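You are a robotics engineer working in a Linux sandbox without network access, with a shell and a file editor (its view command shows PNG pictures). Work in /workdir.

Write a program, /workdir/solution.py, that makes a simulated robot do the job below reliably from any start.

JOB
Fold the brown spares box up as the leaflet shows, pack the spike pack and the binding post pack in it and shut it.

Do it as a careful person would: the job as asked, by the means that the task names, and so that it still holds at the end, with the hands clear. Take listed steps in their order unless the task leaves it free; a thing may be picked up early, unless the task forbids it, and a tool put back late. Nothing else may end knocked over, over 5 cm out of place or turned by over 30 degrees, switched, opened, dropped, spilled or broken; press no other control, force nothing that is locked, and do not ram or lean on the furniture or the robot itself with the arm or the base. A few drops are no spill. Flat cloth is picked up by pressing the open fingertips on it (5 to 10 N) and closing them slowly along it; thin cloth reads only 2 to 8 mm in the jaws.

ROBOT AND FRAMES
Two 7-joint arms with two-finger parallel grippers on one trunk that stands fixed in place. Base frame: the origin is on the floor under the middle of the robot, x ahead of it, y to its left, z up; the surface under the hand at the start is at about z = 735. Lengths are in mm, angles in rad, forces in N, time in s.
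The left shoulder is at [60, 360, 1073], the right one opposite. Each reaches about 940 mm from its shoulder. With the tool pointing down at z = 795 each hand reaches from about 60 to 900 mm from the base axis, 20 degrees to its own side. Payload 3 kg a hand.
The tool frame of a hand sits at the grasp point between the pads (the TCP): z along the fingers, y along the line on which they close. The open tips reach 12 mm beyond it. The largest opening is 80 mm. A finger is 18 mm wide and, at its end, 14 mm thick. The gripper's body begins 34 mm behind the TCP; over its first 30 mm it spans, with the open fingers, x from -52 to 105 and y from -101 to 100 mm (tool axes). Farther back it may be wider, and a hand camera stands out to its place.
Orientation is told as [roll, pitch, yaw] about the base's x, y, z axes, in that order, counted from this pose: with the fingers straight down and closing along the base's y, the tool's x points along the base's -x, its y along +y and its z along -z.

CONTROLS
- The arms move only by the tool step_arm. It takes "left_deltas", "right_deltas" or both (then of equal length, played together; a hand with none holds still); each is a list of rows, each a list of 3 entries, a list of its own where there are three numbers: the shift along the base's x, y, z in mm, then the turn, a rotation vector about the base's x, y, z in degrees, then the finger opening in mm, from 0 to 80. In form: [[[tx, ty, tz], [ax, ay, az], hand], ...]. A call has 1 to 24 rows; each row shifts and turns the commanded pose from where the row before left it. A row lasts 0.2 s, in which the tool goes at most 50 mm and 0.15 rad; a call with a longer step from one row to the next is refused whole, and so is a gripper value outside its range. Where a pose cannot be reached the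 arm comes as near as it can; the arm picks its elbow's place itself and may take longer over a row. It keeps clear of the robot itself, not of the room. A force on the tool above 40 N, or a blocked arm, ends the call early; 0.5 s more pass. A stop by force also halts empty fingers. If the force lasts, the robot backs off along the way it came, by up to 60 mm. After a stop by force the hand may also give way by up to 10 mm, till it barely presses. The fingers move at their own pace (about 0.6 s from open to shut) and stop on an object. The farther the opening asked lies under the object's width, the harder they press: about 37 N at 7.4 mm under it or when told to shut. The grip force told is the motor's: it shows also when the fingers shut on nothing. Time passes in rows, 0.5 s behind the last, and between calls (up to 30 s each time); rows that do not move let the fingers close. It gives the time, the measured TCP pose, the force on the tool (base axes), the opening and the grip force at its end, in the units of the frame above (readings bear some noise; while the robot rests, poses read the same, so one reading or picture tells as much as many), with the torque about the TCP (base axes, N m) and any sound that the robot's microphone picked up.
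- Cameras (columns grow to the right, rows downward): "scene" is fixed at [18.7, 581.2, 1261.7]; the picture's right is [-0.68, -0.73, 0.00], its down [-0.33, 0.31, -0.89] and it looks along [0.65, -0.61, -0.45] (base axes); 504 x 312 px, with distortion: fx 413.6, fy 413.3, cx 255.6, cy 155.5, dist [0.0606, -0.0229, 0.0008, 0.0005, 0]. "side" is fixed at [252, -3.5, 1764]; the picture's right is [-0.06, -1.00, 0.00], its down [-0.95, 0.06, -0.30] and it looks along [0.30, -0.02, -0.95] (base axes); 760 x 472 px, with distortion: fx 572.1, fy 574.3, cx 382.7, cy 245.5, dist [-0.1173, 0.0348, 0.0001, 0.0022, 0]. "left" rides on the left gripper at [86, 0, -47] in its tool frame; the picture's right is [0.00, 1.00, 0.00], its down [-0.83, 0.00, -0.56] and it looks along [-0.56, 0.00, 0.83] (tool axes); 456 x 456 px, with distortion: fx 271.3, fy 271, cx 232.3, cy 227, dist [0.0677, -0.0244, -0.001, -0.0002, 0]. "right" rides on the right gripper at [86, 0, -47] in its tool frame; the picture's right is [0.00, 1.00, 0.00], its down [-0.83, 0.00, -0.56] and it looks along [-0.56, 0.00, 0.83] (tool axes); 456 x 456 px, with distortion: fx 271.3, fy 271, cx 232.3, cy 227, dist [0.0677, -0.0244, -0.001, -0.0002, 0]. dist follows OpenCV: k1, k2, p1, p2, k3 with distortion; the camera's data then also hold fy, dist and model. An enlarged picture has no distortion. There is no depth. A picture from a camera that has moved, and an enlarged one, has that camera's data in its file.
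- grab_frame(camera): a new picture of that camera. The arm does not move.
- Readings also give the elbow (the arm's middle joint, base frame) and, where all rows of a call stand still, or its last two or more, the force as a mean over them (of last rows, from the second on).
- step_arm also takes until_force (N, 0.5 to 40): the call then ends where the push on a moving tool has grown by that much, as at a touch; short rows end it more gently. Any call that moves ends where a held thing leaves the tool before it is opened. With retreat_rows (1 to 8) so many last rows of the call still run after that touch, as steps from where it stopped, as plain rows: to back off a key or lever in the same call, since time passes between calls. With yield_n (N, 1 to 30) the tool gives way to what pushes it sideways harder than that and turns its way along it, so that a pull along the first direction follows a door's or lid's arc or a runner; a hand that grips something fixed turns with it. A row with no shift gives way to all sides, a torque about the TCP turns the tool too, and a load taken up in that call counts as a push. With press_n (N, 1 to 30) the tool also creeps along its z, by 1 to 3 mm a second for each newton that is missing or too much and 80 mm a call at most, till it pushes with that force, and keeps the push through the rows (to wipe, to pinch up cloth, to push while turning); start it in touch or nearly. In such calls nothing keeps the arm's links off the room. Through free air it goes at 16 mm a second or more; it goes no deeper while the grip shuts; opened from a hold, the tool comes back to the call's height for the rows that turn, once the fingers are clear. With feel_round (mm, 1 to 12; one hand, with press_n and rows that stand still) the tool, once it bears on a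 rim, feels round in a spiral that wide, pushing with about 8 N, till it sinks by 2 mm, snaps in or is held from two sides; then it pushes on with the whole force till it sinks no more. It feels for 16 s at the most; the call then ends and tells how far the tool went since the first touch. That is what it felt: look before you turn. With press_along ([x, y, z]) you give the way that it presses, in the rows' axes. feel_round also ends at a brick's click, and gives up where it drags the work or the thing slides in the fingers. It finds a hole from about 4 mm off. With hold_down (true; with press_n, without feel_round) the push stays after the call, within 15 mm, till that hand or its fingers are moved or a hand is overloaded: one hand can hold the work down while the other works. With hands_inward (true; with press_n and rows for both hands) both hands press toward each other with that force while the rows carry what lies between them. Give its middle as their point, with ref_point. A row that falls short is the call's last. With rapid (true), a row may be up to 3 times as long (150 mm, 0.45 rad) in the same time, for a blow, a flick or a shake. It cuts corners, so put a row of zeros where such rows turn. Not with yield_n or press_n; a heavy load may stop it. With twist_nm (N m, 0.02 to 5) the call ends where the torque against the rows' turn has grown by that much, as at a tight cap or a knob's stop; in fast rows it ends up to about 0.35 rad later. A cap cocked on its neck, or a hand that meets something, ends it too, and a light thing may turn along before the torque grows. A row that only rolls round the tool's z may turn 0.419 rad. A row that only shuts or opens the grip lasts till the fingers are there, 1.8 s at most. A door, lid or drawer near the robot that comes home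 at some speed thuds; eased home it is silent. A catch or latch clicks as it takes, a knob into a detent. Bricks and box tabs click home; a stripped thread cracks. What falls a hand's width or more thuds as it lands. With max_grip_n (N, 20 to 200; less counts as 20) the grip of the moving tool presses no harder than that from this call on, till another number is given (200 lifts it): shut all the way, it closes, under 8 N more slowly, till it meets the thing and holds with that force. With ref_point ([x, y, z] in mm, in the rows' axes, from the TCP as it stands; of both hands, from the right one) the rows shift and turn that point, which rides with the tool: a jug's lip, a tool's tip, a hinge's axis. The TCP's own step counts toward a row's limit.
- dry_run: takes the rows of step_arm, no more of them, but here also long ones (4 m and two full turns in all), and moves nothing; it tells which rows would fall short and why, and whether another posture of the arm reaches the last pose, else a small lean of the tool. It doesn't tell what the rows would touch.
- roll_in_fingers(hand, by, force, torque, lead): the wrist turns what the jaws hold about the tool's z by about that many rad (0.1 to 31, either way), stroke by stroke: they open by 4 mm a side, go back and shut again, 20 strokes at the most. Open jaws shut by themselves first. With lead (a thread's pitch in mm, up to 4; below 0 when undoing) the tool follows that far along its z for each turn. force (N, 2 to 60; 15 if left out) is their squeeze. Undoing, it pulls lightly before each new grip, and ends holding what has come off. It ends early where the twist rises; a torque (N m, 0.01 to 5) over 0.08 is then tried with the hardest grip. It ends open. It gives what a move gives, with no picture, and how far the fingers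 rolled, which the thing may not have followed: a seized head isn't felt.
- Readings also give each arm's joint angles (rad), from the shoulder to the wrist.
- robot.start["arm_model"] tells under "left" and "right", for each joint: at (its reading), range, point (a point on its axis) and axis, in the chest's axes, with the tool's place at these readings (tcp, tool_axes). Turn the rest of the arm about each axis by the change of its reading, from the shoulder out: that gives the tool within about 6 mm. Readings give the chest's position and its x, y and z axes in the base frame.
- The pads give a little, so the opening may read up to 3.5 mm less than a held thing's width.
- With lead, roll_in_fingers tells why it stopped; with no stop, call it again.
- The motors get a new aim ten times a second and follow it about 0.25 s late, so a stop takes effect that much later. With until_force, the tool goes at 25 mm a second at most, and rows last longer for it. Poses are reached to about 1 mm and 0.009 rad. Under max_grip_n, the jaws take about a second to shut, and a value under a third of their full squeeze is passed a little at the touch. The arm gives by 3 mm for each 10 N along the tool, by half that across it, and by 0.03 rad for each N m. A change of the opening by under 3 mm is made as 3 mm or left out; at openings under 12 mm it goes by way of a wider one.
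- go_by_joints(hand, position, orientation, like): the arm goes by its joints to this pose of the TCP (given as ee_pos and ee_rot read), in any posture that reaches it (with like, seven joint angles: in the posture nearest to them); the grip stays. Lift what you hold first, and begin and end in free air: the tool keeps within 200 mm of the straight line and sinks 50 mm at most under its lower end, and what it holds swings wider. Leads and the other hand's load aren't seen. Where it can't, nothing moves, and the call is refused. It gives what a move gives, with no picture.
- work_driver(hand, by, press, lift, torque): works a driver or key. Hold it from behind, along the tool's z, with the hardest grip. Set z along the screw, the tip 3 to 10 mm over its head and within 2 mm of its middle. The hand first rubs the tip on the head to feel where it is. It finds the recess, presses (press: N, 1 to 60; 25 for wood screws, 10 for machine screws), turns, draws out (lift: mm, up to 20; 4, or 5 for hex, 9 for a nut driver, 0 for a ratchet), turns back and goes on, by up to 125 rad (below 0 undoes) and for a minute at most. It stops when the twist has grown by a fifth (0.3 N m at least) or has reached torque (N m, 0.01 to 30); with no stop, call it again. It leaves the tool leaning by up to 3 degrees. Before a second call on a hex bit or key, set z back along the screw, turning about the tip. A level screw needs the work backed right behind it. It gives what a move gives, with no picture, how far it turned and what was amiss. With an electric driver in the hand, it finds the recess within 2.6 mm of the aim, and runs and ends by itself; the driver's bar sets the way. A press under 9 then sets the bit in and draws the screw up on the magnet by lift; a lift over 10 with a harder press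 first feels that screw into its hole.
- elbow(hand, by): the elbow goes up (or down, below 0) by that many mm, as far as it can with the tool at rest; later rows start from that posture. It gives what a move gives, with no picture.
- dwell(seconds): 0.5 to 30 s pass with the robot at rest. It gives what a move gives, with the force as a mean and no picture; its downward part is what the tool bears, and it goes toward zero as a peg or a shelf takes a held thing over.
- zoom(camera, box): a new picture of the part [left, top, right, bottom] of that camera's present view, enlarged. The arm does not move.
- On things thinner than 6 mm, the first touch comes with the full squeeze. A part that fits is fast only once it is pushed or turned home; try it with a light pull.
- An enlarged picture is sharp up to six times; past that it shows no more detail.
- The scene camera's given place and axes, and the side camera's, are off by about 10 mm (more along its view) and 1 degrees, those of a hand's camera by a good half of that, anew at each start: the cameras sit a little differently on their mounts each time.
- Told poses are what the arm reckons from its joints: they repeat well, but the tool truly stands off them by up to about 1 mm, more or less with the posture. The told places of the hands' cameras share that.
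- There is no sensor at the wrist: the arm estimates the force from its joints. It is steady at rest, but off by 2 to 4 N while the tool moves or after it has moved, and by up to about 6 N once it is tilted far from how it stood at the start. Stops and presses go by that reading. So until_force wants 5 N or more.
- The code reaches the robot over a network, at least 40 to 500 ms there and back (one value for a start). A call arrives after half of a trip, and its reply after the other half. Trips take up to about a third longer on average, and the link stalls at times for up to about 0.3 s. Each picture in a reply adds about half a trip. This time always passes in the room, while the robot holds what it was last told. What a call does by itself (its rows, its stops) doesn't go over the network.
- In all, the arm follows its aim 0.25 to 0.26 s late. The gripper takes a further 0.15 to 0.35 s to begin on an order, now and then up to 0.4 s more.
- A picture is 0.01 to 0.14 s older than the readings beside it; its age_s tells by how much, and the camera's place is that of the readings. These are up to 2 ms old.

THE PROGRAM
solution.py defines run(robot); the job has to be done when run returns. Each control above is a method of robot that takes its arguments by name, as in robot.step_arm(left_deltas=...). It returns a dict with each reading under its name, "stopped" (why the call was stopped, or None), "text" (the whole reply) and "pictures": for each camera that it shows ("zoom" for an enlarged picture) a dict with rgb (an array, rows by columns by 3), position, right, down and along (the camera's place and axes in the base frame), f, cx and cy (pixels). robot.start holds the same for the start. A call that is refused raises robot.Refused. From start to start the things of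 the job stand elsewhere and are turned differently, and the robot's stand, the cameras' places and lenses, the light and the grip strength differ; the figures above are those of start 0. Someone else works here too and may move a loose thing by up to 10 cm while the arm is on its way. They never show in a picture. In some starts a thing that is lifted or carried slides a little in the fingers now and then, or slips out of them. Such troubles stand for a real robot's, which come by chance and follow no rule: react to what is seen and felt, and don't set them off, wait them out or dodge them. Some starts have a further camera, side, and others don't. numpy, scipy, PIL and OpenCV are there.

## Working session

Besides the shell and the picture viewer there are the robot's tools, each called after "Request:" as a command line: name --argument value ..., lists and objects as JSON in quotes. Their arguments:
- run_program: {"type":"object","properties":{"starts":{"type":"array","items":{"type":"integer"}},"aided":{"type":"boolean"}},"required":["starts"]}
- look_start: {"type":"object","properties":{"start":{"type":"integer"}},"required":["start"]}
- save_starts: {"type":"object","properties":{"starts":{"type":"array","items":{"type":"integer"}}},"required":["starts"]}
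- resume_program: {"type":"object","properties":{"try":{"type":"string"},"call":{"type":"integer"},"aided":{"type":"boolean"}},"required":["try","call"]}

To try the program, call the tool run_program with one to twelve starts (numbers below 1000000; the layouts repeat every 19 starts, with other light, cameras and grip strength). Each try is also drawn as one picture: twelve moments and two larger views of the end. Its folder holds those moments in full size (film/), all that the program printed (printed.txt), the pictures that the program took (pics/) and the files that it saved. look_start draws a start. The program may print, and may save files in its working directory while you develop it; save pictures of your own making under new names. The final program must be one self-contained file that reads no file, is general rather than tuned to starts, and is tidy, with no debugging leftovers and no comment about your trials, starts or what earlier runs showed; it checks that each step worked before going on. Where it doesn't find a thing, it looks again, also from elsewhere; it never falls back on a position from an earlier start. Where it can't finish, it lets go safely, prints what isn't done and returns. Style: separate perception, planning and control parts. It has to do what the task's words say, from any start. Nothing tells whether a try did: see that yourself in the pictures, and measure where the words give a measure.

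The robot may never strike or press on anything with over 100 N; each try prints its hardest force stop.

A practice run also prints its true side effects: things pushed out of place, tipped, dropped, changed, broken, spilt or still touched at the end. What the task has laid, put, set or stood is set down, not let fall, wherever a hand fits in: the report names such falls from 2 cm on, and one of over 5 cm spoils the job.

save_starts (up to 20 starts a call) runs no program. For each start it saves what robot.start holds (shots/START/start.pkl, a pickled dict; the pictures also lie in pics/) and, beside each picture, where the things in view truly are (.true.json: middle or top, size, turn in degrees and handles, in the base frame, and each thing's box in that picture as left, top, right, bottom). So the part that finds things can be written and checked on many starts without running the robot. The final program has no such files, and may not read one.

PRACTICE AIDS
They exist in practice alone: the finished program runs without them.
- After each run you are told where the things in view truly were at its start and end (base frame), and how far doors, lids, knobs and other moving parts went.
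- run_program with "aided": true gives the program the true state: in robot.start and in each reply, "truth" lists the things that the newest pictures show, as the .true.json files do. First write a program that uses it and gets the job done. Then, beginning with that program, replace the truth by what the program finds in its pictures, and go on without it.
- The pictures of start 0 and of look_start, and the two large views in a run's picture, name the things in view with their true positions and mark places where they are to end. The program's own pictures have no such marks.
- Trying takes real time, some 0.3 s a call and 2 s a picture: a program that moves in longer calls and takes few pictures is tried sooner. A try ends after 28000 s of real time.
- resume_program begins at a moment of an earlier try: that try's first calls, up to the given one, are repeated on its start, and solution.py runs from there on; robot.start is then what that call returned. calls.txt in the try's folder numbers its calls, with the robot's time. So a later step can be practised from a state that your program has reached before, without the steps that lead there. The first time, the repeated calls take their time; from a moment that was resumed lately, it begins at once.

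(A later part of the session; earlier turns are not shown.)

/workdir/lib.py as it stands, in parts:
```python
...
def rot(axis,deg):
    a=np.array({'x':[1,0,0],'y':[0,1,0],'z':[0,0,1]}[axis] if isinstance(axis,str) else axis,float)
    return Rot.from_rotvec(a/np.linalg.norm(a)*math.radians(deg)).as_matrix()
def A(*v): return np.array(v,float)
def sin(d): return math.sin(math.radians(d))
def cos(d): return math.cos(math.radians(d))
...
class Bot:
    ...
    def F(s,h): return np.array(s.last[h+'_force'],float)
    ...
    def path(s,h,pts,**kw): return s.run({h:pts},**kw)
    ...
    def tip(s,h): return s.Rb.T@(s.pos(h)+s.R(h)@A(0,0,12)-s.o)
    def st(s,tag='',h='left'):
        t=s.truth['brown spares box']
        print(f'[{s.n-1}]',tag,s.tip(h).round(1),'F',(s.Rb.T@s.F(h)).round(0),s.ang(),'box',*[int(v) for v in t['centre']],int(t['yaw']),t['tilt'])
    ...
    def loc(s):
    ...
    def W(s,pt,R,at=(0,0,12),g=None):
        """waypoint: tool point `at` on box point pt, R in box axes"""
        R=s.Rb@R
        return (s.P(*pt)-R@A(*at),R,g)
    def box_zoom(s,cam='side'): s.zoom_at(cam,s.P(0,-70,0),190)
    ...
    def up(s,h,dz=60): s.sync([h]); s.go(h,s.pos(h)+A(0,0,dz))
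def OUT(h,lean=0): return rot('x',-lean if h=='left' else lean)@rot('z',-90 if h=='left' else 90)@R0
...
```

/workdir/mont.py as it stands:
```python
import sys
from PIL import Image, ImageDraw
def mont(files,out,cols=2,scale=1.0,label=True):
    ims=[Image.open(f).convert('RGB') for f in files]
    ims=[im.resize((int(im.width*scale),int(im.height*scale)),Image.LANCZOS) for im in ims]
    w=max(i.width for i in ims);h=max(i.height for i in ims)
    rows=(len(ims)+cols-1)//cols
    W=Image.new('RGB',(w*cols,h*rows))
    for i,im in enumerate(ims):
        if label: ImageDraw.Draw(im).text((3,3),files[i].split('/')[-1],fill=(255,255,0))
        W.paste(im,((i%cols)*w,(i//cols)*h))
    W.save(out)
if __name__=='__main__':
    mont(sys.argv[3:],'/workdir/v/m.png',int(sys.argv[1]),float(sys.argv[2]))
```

```bash
cd /workdir && ls && cat mk.sh && cat lib.py
```

```text
__pycache__
e.py
lib.py
mk.sh
mont.py
pics
runs
shots
solution.py
start0
v
cd /workdir; cat lib.py e.py > solution.py; python3 -m py_compile solution.py
import numpy as np, json, math
from scipy.spatial.transform import Rotation as Rot
R0=np.diag([-1.,1,-1])
def rot(axis,deg):
    a=np.array({'x':[1,0,0],'y':[0,1,0],'z':[0,0,1]}[axis] if isinstance(axis,str) else axis,float)
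    return Rot.from_rotvec(a/np.linalg.norm(a)*math.radians(deg)).as_matrix()
def A(*v): return np.array(v,float)
def sin(d): return math.sin(math.radians(d))
def cos(d): return math.cos(math.radians(d))
HANDS=('left','right')
KNOWN={'clock','chest position','chest axes'}|{h+'_'+k for h in HANDS for k in('ee_pos','ee_rot','force','torque','opening','grasp_force','joint angles','elbow','still pressing with','mean force')}
SH={'left side':'LS','right side':'RS','left front ear':'LF','right front ear':'RF','left back ear':'LB','right back ear':'RB','front wall':'FW','wall top':'WT','inner wall':'IW','back wall':'BW','lid':'LID','lid flap':'FL','left lid wing':'LW','right lid wing':'RW'}
class Bot:
    def __init__(s,robot):
        s.r=robot; s.last=robot.start; s.truth={}; s.cams={}; s.n=0; s.fresh=set()
        s.note(robot.start); s.cams.update(robot.start.get('pictures',{}))
        if 'left_ee_pos' not in robot.start: s.note(robot.dwell(seconds=.5))
        s.grip={h:min(80,round(s.last[h+'_opening'])) if s.last[h+'_grasp_force']<5 else 0 for h in HANDS}
        s.cmd={}; s.sync()
    def sync(s,hs=HANDS):
        for h in hs: s.cmd[h]=(s.pos(h),s.R(h))
    def note(s,r):
        s.n+=1
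        if 'left_ee_pos' in r: s.last=r
        s.fresh=set()
        for t in r.get('truth') or []:
            k=t['name'].replace('brown spares box ',''); s.truth[k]=t; s.fresh.add(k)
        return r
    def pos(s,h): return np.array(s.last[h+'_ee_pos'],float)
    def R(s,h): return Rot.from_euler('xyz',s.last[h+'_ee_rot']).as_matrix()@R0
    def F(s,h): return np.array(s.last[h+'_force'],float)
    def rows(s,paths,step=40,ang=8):
        out={h:[] for h in paths}
        cur={h:s.cmd[h] for h in paths}
        N=len(next(iter(paths.values())))
        for i in range(N):
            n=1;d={}
            for h in paths:
                p,R,g=paths[h][i]
                p=cur[h][0] if p is None else np.array(p,float); R=cur[h][1] if R is None else R
                if g is not None: s.grip[h]=g
                dp=p-cur[h][0]; dr=np.degrees(Rot.from_matrix(R@cur[h][1].T).as_rotvec())
                n=max(n,math.ceil(np.linalg.norm(dp)/step),math.ceil(np.linalg.norm(dr)/ang))
                d[h]=(dp,dr); cur[h]=(p,R)
            for h in paths:
                out[h]+=[[(d[h][0]/n).tolist(),(d[h][1]/n).tolist(),float(s.grip[h])]]*n
        return out,cur
    def run(s,paths,step=40,ang=8,**kw):
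        out,cur=s.rows(paths,step,ang)
        N=len(next(iter(out.values())))
        for k in range(0,N,24):
            r=s.note(s.r.step_arm(**{h+'_deltas':out[h][k:k+24] for h in out},**kw))
            for ln in s.extra(): 
                if 'as was asked' not in ln and 'stops so far' not in ln: print('  !',ln.replace('hand out of reach, approached as far as the arm can:','short')[:200])
            if r['stopped']:
                s.sync(); return r
        s.cmd.update(cur)
        if 'press_n' in kw or 'yield_n' in kw: s.sync(list(paths))
        return r
    def extra(s):
        return [ln for ln in s.last['text'].split('\n') if ln.split(':')[0] not in KNOWN and 'joints allow' not in ln]
    def go(s,h,p=None,R=None,g=None,**kw): return s.run({h:[(p,R,g)]},**kw)
    def path(s,h,pts,**kw): return s.run({h:pts},**kw)
    def hold(s,h,f=12): return s.path(h,[(None,None,None)]*6,press_n=f,hold_down=True)
    def zoom_at(s,cam,P,half):
        c=s.cams.get(cam) or s.grab(cam); d=np.array(P)-c['position']; z=d@c['along']
        u=c['cx']+c['f']*(d@c['right'])/z; v=c['cy']+c['f']*(d@c['down'])/z; k=c['f']*half/z
        H,W=c['rgb'].shape[:2]
        return s.note(s.r.zoom(camera=cam,box=[int(max(0,u-k*W/H)),int(max(0,v-k)),int(min(W,u+k*W/H)),int(min(H,v+k))]))
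    def grab(s,cam):
        r=s.note(s.r.grab_frame(camera=cam)); s.cams[cam]=r['pictures'][cam]; return s.cams[cam]
    def frame(s):
        t=s.truth['brown spares box']; s.o=A(t['centre'][0],t['centre'][1],735); s.Rb=rot('z',t['yaw']-180)
    def P(s,x,y,z): return s.o+s.Rb@A(x,y,z)
    def L(s,h): return s.Rb.T@(s.pos(h)-s.o)
    def ang(s): return ' '.join(f"{SH[k]}{'=' if k in s.fresh else '~'}{v['now']:.0f}" for k,v in s.truth.items() if k in SH and abs(v['now'])>1.5)
    def tip(s,h): return s.Rb.T@(s.pos(h)+s.R(h)@A(0,0,12)-s.o)
    def st(s,tag='',h='left'):
        t=s.truth['brown spares box']
        print(f'[{s.n-1}]',tag,s.tip(h).round(1),'F',(s.Rb.T@s.F(h)).round(0),s.ang(),'box',*[int(v) for v in t['centre']],int(t['yaw']),t['tilt'])
    def dry(s,paths):
        g=dict(s.grip); out,cur=s.rows(paths,1e9,1e9); s.grip=g
        return s.r.dry_run(**{h+'_deltas':out[h] for h in out})
    PIV={'left side':(91.5,0),'right side':(-91.5,0),'front wall':(0,86.7),'back wall':(0,-86),'lid':(0,-137),'lid flap':(0,-300),'wall top':(0,138),'inner wall':(0,145),'left lid wing':(87,-220),'right lid wing':(-87,-220)}
    def loc(s):
        T=s.truth; a=[(0,0.3)]; w=[T['brown spares box']['centre'][:2]]
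        for k,p in s.PIV.items():
            if k in s.fresh and T[k]['pivot'][2]<738.5: a.append(p); w.append(T[k]['pivot'][:2])
        a=np.array(a,float); w=np.array(w,float); da=a-a.mean(0); dw=w-w.mean(0)
        y0=T['brown spares box']['yaw']-180
        H=np.array([np.sum(da*dw),np.sum(da[:,0]*dw[:,1]-da[:,1]*dw[:,0])])+1e4*A(cos(y0),sin(y0))
        s.yaw=math.degrees(math.atan2(H[1],H[0])); s.Rb=rot('z',s.yaw)
        s.o=A(*(w.mean(0)-s.Rb[:2,:2]@a.mean(0)),735)
    def W(s,pt,R,at=(0,0,12),g=None):
        """waypoint: tool point `at` on box point pt, R in box axes"""
        R=s.Rb@R
        return (s.P(*pt)-R@A(*at),R,g)
    def box_zoom(s,cam='side'): s.zoom_at(cam,s.P(0,-70,0),190)
    def press(s,h,pt,R,g,f=18,above=70):
        low=(0,0,12)
        drop=max(-(R@A(x,y,0))[2] for x in(-8,8) for y in(-g/2-14,g/2+14))
        s.path(h,[s.W((pt[0],pt[1],above),R,g=g)]); s.path(h,[s.W((pt[0],pt[1],pt[2]+drop+8),R)],step=25)
        s.path(h,[s.W((pt[0],pt[1],pt[2]+drop-1),R)],step=4)
        s.path(h,[(None,None,None)]*6,press_n=f,hold_down=True,press_along=[0,0,-1])
    def up(s,h,dz=60): s.sync([h]); s.go(h,s.pos(h)+A(0,0,dz))
def OUT(h,lean=0): return rot('x',-lean if h=='left' else lean)@rot('z',-90 if h=='left' else 90)@R0
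def fold_path(L,top,pre=5,back=11):
    pts=[]
    for a in list(range(0,20,4))+list(range(20,71,10)):
        pts.append((-L*cos(a)+pre*(1-a/110)-1.5*sin(a),0.7+L*sin(a)))
    r=L-back
    for a in np.linspace(90,top,7):
        pts.append((-r*cos(a)-1.5*sin(a),1.5+r*sin(a)-1.5*cos(a)))
    return pts
```

```bash
cd /workdir && cat e.py && ls runs && ls runs/017_start6 runs/017_start6/*
```

```text
def side(b,sg,Y,top=141):
    h='right'; R=OUT(h,0); b.loc()
    at=(0,0,12)
    def w(s_,z): return b.W((sg*(91.5-s_+15),Y,z),R,g=0)
    b.path(h,[w(-62,90),w(-62,8)]); b.path(h,[w(-60,.7)],step=4)
    pts=fold_path(51.3,top)
    b.path(h,[w(*pts[0])],step=2.5); b.st('pre',h)
    b.path(h,[w(*p) for p in pts[1:5]],step=2); b.st('16',h)
    b.path(h,[w(*p) for p in pts[5:11]],step=5); b.st('70',h)
    b.path(h,[w(*p) for p in pts[11:]],step=5); b.st('top',h)
    b.note(b.r.dwell(seconds=8))
    b.path(h,[w(*p) for p in pts[11:][::-1]]+[w(-25,42),w(-25,90)],step=10); b.st('free',h)
def run(robot):
    b=Bot(robot); b.loc(); b.box_zoom(); b.loc()
    b.run({'right':[b.W((0,-30,120),OUT('right'),g=80)],'left':[b.W((0,200,120),OUT('left'),g=40)]})
    b.box_zoom()
    b.press('right',(0,-30,3),OUT('right'),80,12); b.st('p','right')
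    b.path('right',[(b.cmd['right'][0]+A(12,20,0),rot('z',1)@b.cmd['right'][1],None)],step=6,press_n=12); b.st('slid','right')
    b.up('right',90); b.loc()
    b.path('right',[b.W((-160,-60,100),OUT('right'),g=0)])
    b.press('left',(15,120,3),OUT('left',20),45); b.st('hold')
    side(b,-1,30)
    b.up('left',15);b.loc(); b.press('left',(-15,120,3),OUT('left',20),45,above=25); b.st('hold')
    b.path('right',[b.W((-100,-40,100),OUT('right')),b.W((160,-40,100),OUT('right'))])
    side(b,1,30)
    b.box_zoom()
002_start6
003_start6
004_start6
005_start6
006_start6
007_start6
008_start6
009_start6
010_start6
011_start6
012_start6
013_start6
014_start6
015_start6
016_start6
017_start6
runs/017_start6/calls.txt
runs/017_start6/film.png
runs/017_start6/printed.txt
runs/017_start6/solution.py

runs/017_start6:
calls.txt
film
film.png
pics
printed.txt
solution.py

runs/017_start6/film:
00_0s.png
01_6s.png
02_11s.png
03_16s.png
04_22s.png
05_31s.png
06_45s.png
07_51s.png
08_57s.png
09_64s.png
10_73s.png
11_76s.png

runs/017_start6/pics:
000_left.json
000_left.png
000_right.json
000_right.png
000_scene.json
000_scene.png
000_side.json
000_side.png
001_zoom.json
001_zoom.png
003_zoom.json
003_zoom.png
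048_zoom.json
048_zoom.png
```

View /workdir/start0/pics/000_side.png

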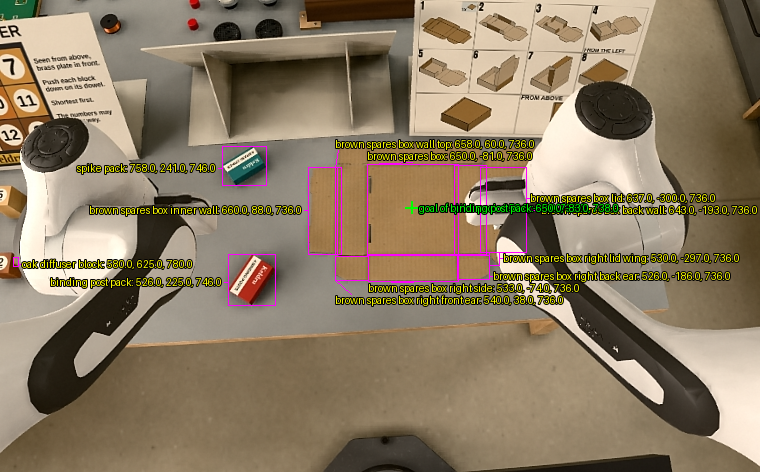

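View /workdir/runs/017_start6/film.png

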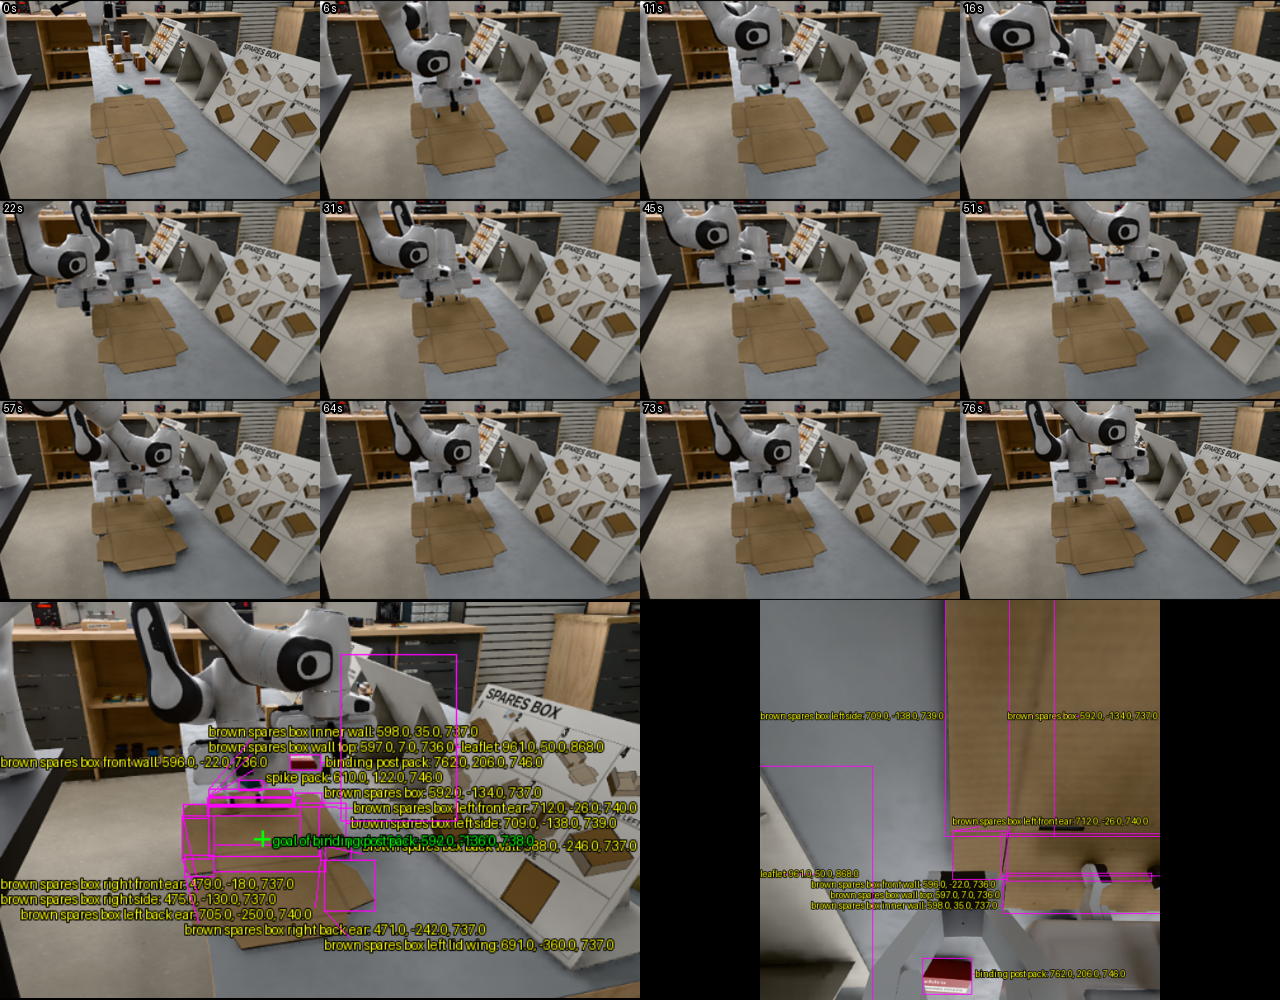

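```bash
cd /workdir && cat runs/017_start6/printed.txt | head -40; ls pics v shots/6 shots/6/pics; cat shots/6/pics/000_side.true.json | head -c 3000
```

```text
[7] p [ -0.4 -30.    3.2] F [-5. -2. 13.]  box 590 -136 736 179 0
  ! stopped in row 3 (right hand): the force on the tool passed its limit at 40 N (the readings are from after the stop); the commanded pose is now the measured one
[8] slid [  4.8 -24.8   3.4] F [-0. -1.  1.]  box 593 -132 736 179 0
[14] hold [ 15.7 119.1   5.7] F [-4.  2. 17.]  box 594 -132 736 179 0
[17] pre [-155.    30.1    0.9] F [-5.  1.  1.]  box 594 -132 737 179 0
[18] 16 [-152.5   30.2   15.1] F [-0.  1.  1.]  box 595 -132 737 179 0
[19] 70 [-124.4   30.3   49.7] F [-2. -0.  1.]  box 595 -132 737 179 0
[20] top [-76.6  29.6  28.6] F [-3. -1.  1.]  box 595 -132 737 179 0
[22] free [-132.4   29.5   89.9] F [-1. -1.  0.]  box 595 -132 737 179 0
[27] hold [-15.9 121.4   5.7] F [-3.  3. 18.]  box 595 -132 737 179 0
[31] pre [154.4  28.    2.4] F [ 6. -1.  0.]  box 593 -133 737 179 0
[32] 16 [153.   28.   14.9] F [ 4. -2. -2.] BW=-2 RF=2 FW=2 LS=12 box 593 -133 740 179 2
[33] 70 [122.4  29.1  50. ] F [-0. -3.  1.] WT=2 LS=6 box 592 -134 737 178 0
[34] top [74.7 28.7 28.9] F [ 0. -1.  1.] WT=2 LS=6 box 592 -134 737 178 0
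[36] free [130.9  28.3  90.6] F [-1.  0.  1.] WT=2 LS=6 box 592 -134 737 178 0
pics:

shots/6:
pics
start.pkl

shots/6/pics:
000_left.json
000_left.png
000_left.true.json
000_right.json
000_right.png
000_right.true.json
000_scene.json
000_scene.png
000_scene.true.json
000_side.json
000_side.png
000_side.true.json

v:
l0.png
l1.png
l2.png
l3.png
l4.png
m.png
side0.png
side12.png
side18.png
side6.png
{"time_s": 0.0, "things": [{"name": "brown spares box", "centre": [590.0, -136.0, 736.0], "size": [183.0, 173.0, 3.0], "yaw": 179.0, "tilt": 0, "foot_top_z": [735.0, 738.0], "box": [371, 242, 443, 320]}, {"name": "spike pack", "centre": [610.0, 122.0, 746.0], "size": [70.0, 44.0, 22.0], "yaw": -73.0, "tilt": 0, "foot_top_z": [735.0, 757.0], "box": [282, 260, 317, 287]}, {"name": "brown spares box inside", "top": [590.0, -137.0, 738.0], "size": [156.0, 136.0], "yaw": 179.0}, {"name": "binding post pack", "centre": [762.0, 206.0, 746.0], "size": [78.0, 48.0, 22.0], "yaw": 168.0, "tilt": 0, "foot_top_z": [735.0, 757.0], "box": [250, 192, 279, 228]}, {"name": "oak diffuser block", "centre": [630.0, 445.0, 760.0], "size": [40.0, 40.0, 50.0], "yaw": -85.0, "tilt": 0, "foot_top_z": [735.0, 785.0], "box": [151, 256, 177, 274]}, {"name": "brown spares box right back ear", "centre": [471.0, -246.0, 736.0], "handles": [[475.0, -268.0, 736.0]], "moves": "turns", "axis": [-1.0, 0.02, 0.0], "pivot": [471.0, -217.0, 736.0], "now": 0.0, "shut_open": [90.0, 0.0], "box": [441, 321, 466, 341]}, {"name": "brown spares box back wall", "centre": [588.0, -248.0, 736.0], "moves": "turns", "axis": [-1.0, 0.02, 0.0], "pivot": [588.0, -222.0, 736.0], "now": -0.0, "shut_open": [90.0, 0.0], "box": [443, 244, 465, 320]}, {"name": "brown spares box right side", "centre": [472.0, -134.0, 736.0], "moves": "turns",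 "axis": [0.02, 1.0, 0.0], "pivot": [498.0, -134.0, 736.0], "now": -0.0, "shut_open": [90.0, 0.0], "box": [372, 319, 442, 341]}, {"name": "brown spares box right lid wing", "centre": [479.0, -357.0, 736.0], "handles": [[464.0, -368.0, 736.0]], "moves": "turns", "axis": [0.02, 1.0, 0.0], "pivot": [499.0, -354.0, 736.0], "now": 0.0, "shut_open": [90.0, 0.0], "box": [467, 317, 528, 336]}, {"name": "cherry diffuser block", "centre": [755.0, 445.0, 775.0], "size": [40.0, 40.0, 80.0], "yaw": -86.0, "tilt": 0, "foot_top_z": [735.0, 815.0], "box": [146, 201, 178, 223]}, {"name": "oak diffuser block", "centre": [630.0, 525.0, 780.0], "size": [40.0, 40.0, 90.0], "yaw": -90.0, "tilt": 0, "foot_top_z": [735.0, 825.0], "box": [111, 257, 146, 275]}, {"name": "brown spares box lid", "centre": [586.0, -355.0, 736.0], "moves": "turns", "axis": [-1.0, 0.02, 0.0], "pivot": [587.0, -273.0, 736.0], "now": 0.0, "shut_open": [90.0, 0.0], "box": [464, 246, 531, 319]}, {"name": "brown spares box inner wall", "centre": [592.0, 34.0, 736.0], "handles": [[593.0, 51.0, 736.0]], "moves": "turns", "axis": [1.0, -0.02, 0.0], "pivot": [592.0, 9.0, 736.0], "now": -0.0, "shut_open": [90.0, 0.0], "box": [325, 244, 348, 318]}, {"name": "brown spares box wall top", "centre": [592.0, 5.0, 736.0], "moves": "turns", "axis": [1.0, -0.02, 0.0], "pivot": [592.0, 2.0, 736.0], "now": -0.0, "shut_open": [90.0, 0.0], "box": [347, 244, 351, 318]}, {"name": "brown spares box right front ear", "centre": [474.0, -21.0, 736.0], "handles": [[479.0, 1.0, 736.0]], "moves": "turns", "axis": [1.0, -0.02, 0.0], "pivot": [473.0,
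```

```bash
cd /workdir && for d in runs/00[2-9]_start6 runs/01[0-2]_start6; do echo $d $(ls $d/pics | grep png | grep -v ^000 | tr '\n' ' '); done
```

```text
runs/002_start6 002_right.png 003_zoom.png 004_zoom.png 005_zoom.png 006_zoom.png 008_zoom.png 009_zoom.png 010_zoom.png 011_zoom.png
runs/003_start6 002_right.png 003_zoom.png 004_zoom.png 005_zoom.png 006_zoom.png 008_zoom.png 009_zoom.png 010_zoom.png
runs/004_start6 004_zoom.png 005_zoom.png 007_zoom.png 008_zoom.png 011_zoom.png
runs/005_start6 010_zoom.png 012_scene.png 014_scene.png 016_scene.png 018_scene.png 020_scene.png 022_scene.png 024_scene.png 026_scene.png
runs/006_start6 011_zoom.png 013_scene.png 015_scene.png 017_scene.png 019_scene.png 021_scene.png 023_scene.png 025_scene.png 027_scene.png
runs/007_start6 012_scene.png 014_scene.png 016_scene.png 018_scene.png 020_scene.png 022_scene.png 024_scene.png 026_scene.png
runs/008_start6 010_side.png 012_side.png 014_side.png 016_side.png 018_side.png 021_side.png 023_side.png 025_side.png 027_side.png 030_side.png
runs/009_start6 009_side.png 012_side.png 014_side.png 016_side.png 019_side.png 021_side.png 023_side.png 027_side.png 029_side.png 033_side.png 035_side.png 039_side.png 041_side.png 044_side.png
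runs/010_start6
runs/011_start6 012_side.png 029_side.png 046_side.png 063_side.png
runs/012_start6 010_side.png 012_side.png 014_side.png 016_side.png 019_side.png 021_side.png 023_side.png 027_side.png 029_side.png 032_side.png 035_side.png 039_side.png 041_side.png 044_side.png
```

```bash
cd /workdir && python3 mont.py 3 0.7 runs/004_start6/pics/0{04,05,07,08,11}_zoom.png runs/005_start6/pics/010_zoom.png
```

```text
(no output)
```

View /workdir/v/m.png

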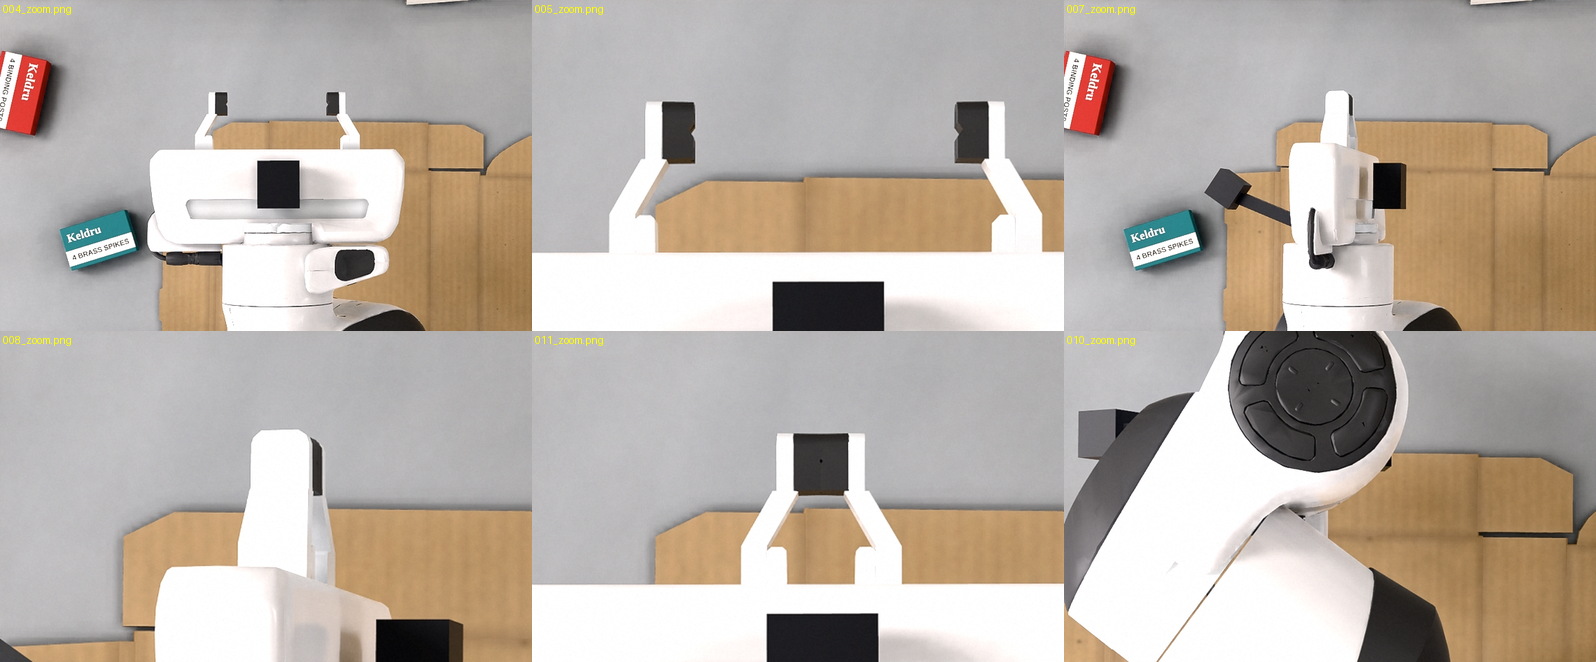

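```bash
cd /workdir && cat >> lib.py <<'EOF'
def pinch_pose(b,H,u,R,Q,phi,w):
    """H hinge point (box xy), u inward unit (box xy), Q=(s,z) of the outer pad's tip edge, phi tilt, w opening"""
    u=A(*u,0); ax=np.cross(A(0,0,1),u); Rt=rot(ax,phi)@R
    e=u*cos(phi)-A(0,0,1)*sin(phi)
    mid=A(*H,0)+u*Q[0]+A(0,0,Q[1])+e*w/2
    return b.W(mid,Rt,g=w)
def starter(b,h,H,u,R,L=51.3,w0=76,deep=3.5,top=30,verbose=True):
    pp=lambda Q,phi,w: pinch_pose(b,H,u,R,Q,phi,w)
    def tilt(z,w): return math.degrees(math.asin((z-3)/(w+(15 if z>3 else 0))))
    s0=-L-6
    b.path(h,[pp((s0,60),tilt(0,w0),w0),pp((s0,8),tilt(0,w0),w0)],step=25)
    b.path(h,[pp((s0,.4-deep),tilt(0,w0),w0)]+[(None,None,None)],step=4); b.st('down',h)
    w=w0-14
    b.path(h,[(None,None,w)]+[(None,None,None)]*3); b.st('shut %.1f %.0f'%(b.last[h+'_opening'],b.last[h+'_grasp_force']),h)
    for k,th in enumerate(np.linspace(0,top,4)[1:]):
        w-=3 if k else 0
        z=L*sin(th); 
        b.path(h,[pp((-L*cos(th)+1,z+.4-deep),tilt(z,w),w)],step=4,ang=2); b.st('th %.0f %.1f %.0f'%(th,b.last[h+'_opening'],b.last[h+'_grasp_force']),h)
    b.path(h,[pp((-L*cos(th)-6,z+3),tilt(z,w),w+12)],step=3,ang=2)
    b.path(h,[pp((-L*cos(th)-6,70),0,w+12)]); b.st('free',h)
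EOF
cat > e.py <<'EOF'
def run(robot):
    b=Bot(robot); b.loc(); b.box_zoom(); b.loc()
    b.run({'right':[b.W((0,-30,120),OUT('right'),g=80)],'left':[b.W((0,300,220),OUT('left'),g=40)]})
    b.box_zoom()
    h='right';R=OUT(h)
    b.path(h,[b.W((0,-30,10),R)],step=25)
    b.path(h,[b.W((0,-30,1),R),(None,None,None)],step=4); b.st('p',h)
    for pt,a in(((20,-30),0),((20,-10),0),((20,-10),8),((25,-30),0)):
        b.path(h,[b.W((*pt,1),rot('z',a)@R)],step=5,ang=2); b.st('slid',h)
    b.up(h,90); b.box_zoom(); b.loc()
    starter(b,h,(91.5,-20),(-1,0),R); b.loc()
    starter(b,h,(-91.5,-20),(1,0),R)
    b.box_zoom()
EOF
sh mk.sh
```

```text
(no output)
```

Request:
run_program --starts '[6]' --aided true

```text
start 6: the program ran to its end; ended at 44 s after 28 calls; force stops 1, the hardest at 40 N; side effects: none; picture: runs/018_start6/film.png
truly, at the start (base frame, mm): brown spares box middle [590.0, -136.0, 736.0], turned 179.0 degrees; spike pack middle [610.0, 122.0, 746.0], turned -73.0 degrees; brown spares box inside top [590.0, -137.0, 738.0], turned 179.0 degrees; binding post pack middle [762.0, 206.0, 746.0], turned 168.0 degrees; oak diffuser block middle [630.0, 445.0, 760.0], turned -85.0 degrees; brown spares box right back ear middle [471.0, -246.0, 736.0], turned to 0.0 degrees (shut 90.0, open 0.0); brown spares box back wall middle [588.0, -248.0, 736.0], turned to -0.0 degrees (shut 90.0, open 0.0); brown spares box right side middle [472.0, -134.0, 736.0], turned to -0.0 degrees (shut 90.0, open 0.0); brown spares box right lid wing middle [479.0, -357.0, 736.0], turned to 0.0 degrees (shut 90.0, open 0.0); cherry diffuser block middle [755.0, 445.0, 775.0], turned -86.0 degrees; oak diffuser block middle [630.0,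 525.0, 780.0], turned -90.0 degrees; brown spares box lid middle [586.0, -355.0, 736.0], turned to 0.0 degrees (shut 90.0, open 0.0); brown spares box inner wall middle [592.0, 34.0, 736.0], turned to -0.0 degrees (shut 90.0, open 0.0); brown spares box wall top middle [592.0, 5.0, 736.0], turned to -0.0 degrees (shut 90.0, open 0.0); brown spares box right front ear middle [474.0, -21.0, 736.0], turned to -0.0 degrees (shut 90.0, open 0.0); brown spares box left back ear middle [705.0, -249.0, 736.0], turned to 0.0 degrees (shut 90.0, open 0.0)
truly, at the end (base frame, mm): brown spares box middle [615.0, -142.0, 736.0], turned 177.0 degrees; spike pack middle [610.0, 122.0, 746.0], turned -73.0 degrees; brown spares box inside top [615.0, -143.0, 738.0], turned 177.0 degrees; binding post pack middle [762.0, 206.0, 746.0], turned 168.0 degrees; brown spares box right side middle [499.0, -136.0, 739.0], turned to 4.6 degrees (shut 90.0, open 0.0); brown spares box right back ear middle [493.0, -247.0, 739.0], turned to 0.1 degrees (shut 90.0, open 0.0); brown spares box right front ear middle [504.0, -23.0, 739.0], turned to 0.1 degrees (shut 90.0, open 0.0); brown spares box back wall middle [610.0, -254.0, 736.0], turned to -0.0 degrees (shut 90.0, open 0.0); brown spares box front wall middle [621.0, -29.0, 737.0], turned to 0.2 degrees (shut 90.0, open 0.0); brown spares box right lid wing middle [498.0, -359.0, 737.0], turned to 0.1 degrees (shut 90.0, open 0.0); brown spares box wall top middle [623.0, -1.0, 737.0], turned to -0.0 degrees (shut 90.0, open 0.0); brown spares box inner wall middle [624.0, 28.0, 737.0], turned to -0.0 degrees (shut 90.0, open 0.0); brown spares box lid middle [604.0, -361.0, 736.0], turned to 0.0 degrees (shut 90.0, open 0.0);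 brown spares box left side middle [732.0, -147.0, 737.0], turned to 0.9 degrees (shut 90.0, open 0.0); brown spares box left back ear middle [727.0, -259.0, 737.0], turned to 0.2 degrees (shut 90.0, open 0.0); brown spares box left front ear middle [738.0, -35.0, 737.0], turned to 0.2 degrees (shut 90.0, open 0.0)
truly, parts that move: brown spares box right back ear turns from 90 (shut) to 0 (open) degrees: 0 at the start, 0 to 0.1 on the way, 0.1 at the end; brown spares box back wall turns from 90 (shut) to 0 (open) degrees: -0 at the start, -0 to 0.1 on the way, -0 at the end; brown spares box right side turns from 90 (shut) to 0 (open) degrees: -0 at the start, -0 to 19.6 on the way, 4.6 at the end; brown spares box right lid wing turns from 90 (shut) to 0 (open) degrees: 0 at the start, 0 to 0.1 on the way, 0.1 at the end; brown spares box lid turns from 90 (shut) to 0 (open) degrees: 0 at the start, -0.1 to 0 on the way, 0 at the end; brown spares box inner wall turns from 90 (shut) to 0 (open) degrees: -0 at the start, -0 to -0 on the way, -0 at the end; brown spares box wall top turns from 90 (shut) to 0 (open) degrees: -0 at the start, -0 to -0 on the way, -0 at the end; brown spares box right front ear turns from 90 (shut) to 0 (open) degrees: -0 at the start, -0 to 0.1 on the way, 0.1 at the end
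[5] p [ -0.8 -29.2   3.3] F [-3. -2.  8.]  box 590 -136 736 179 0
  ! stopped in row 4 (right hand): the force on the tool passed its limit at 40 N (the readings are from after the stop); the commanded pose is now the measured one
[6] slid [  8.7 -29.4   3.4] F [-0.  0.  2.]  box 594 -136 736 179 0
[7] slid [ 21.1 -10.9   3.5] F [ 1. -1.  3.]  box 599 -128 736 179 0
[8] slid [20.6 -8.4  3.3] F [-1.  2.  8.]  box 599 -127 736 179 0
[9] slid [ 25.1 -28.4   3.6] F [-1.  3.  8.]  box 603 -141 736 178 0
[13] down [111.8 -20.9   2. ] F [-2. -1. 12.]  box 603 -141 736 178 0
[14] shut 63.6 3 [111.9 -20.7   2. ] F [-2. -1. 12.]  box 604 -141 736 178 0
[15] th 10 62.2 0 [111.1 -20.5   5.7] F [0. 0. 8.]  box 604 -141 736 178 0
[16] th 20 59.2 0 [110.1 -20.9  10.3] F [-3. -1.  9.]  box 605 -141 736 177 0
[17] th 30 56.2 0 [108.8 -21.   15.7] F [-2.  1. 10.]  box 607 -141 736 177 0
[19] free [108.3 -21.9  67.8] F [ 0. -1.  1.]  box 602 -141 736 178 0
[21] down [-109.6  -21.3    1. ] F [-5. -2. 12.]  box 602 -141 736 178 0
[22] shut 66.2 10 [-109.3  -20.8    1.1] F [-4. -2. 13.]  box 602 -141 736 178 0
[23] th 10 64.8 7 [-109.   -20.5    5.2] F [-3. -1. 11.] RS=10 box 603 -141 736 177 0
[24] th 20 62.5 8 [-108.3  -20.3   10.4] F [-1. -0.  9.] RS=20 box 603 -141 736 177 0
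[25] th 30 54.8 0 [-108.2  -20.5   15.2] F [-5. -0.  9.] RS=5 box 611 -141 736 177 0
[27] free [-107.8  -21.3   68. ] F [-0. -0. -0.] RS=5 box 615 -142 736 177 0
```

```bash
cd /workdir && cat > e.py <<'EOF'
def run(robot):
    b=Bot(robot); b.loc(); b.box_zoom(); b.loc()
    b.run({'right':[b.W((0,-30,120),OUT('right'),g=80)],'left':[b.W((0,300,220),OUT('left'),g=40)]})
    b.box_zoom()
    h='right';R=OUT(h)
    b.path(h,[b.W((0,-30,10),R)],step=25); b.st('air',h)
    b.path(h,[b.W((0,-30,0),R),(None,None,None)],step=4); b.st('p',h)
    p=A(0,-30,0)
    for d in((0,1),(0,-1),(-1,0),(1,0)):
        for k in range(4):
            p=p+A(*d,0)*4
            r=b.path(h,[b.W(p,R)],step=2); print(p,b.tip(h).round(1),(b.Rb.T@b.F(h)).round(1),b.last['right_torque'],b.truth['brown spares box']['centre'][:2])
            if r['stopped']: return
EOF
sh mk.sh
```

```text
(no output)
```

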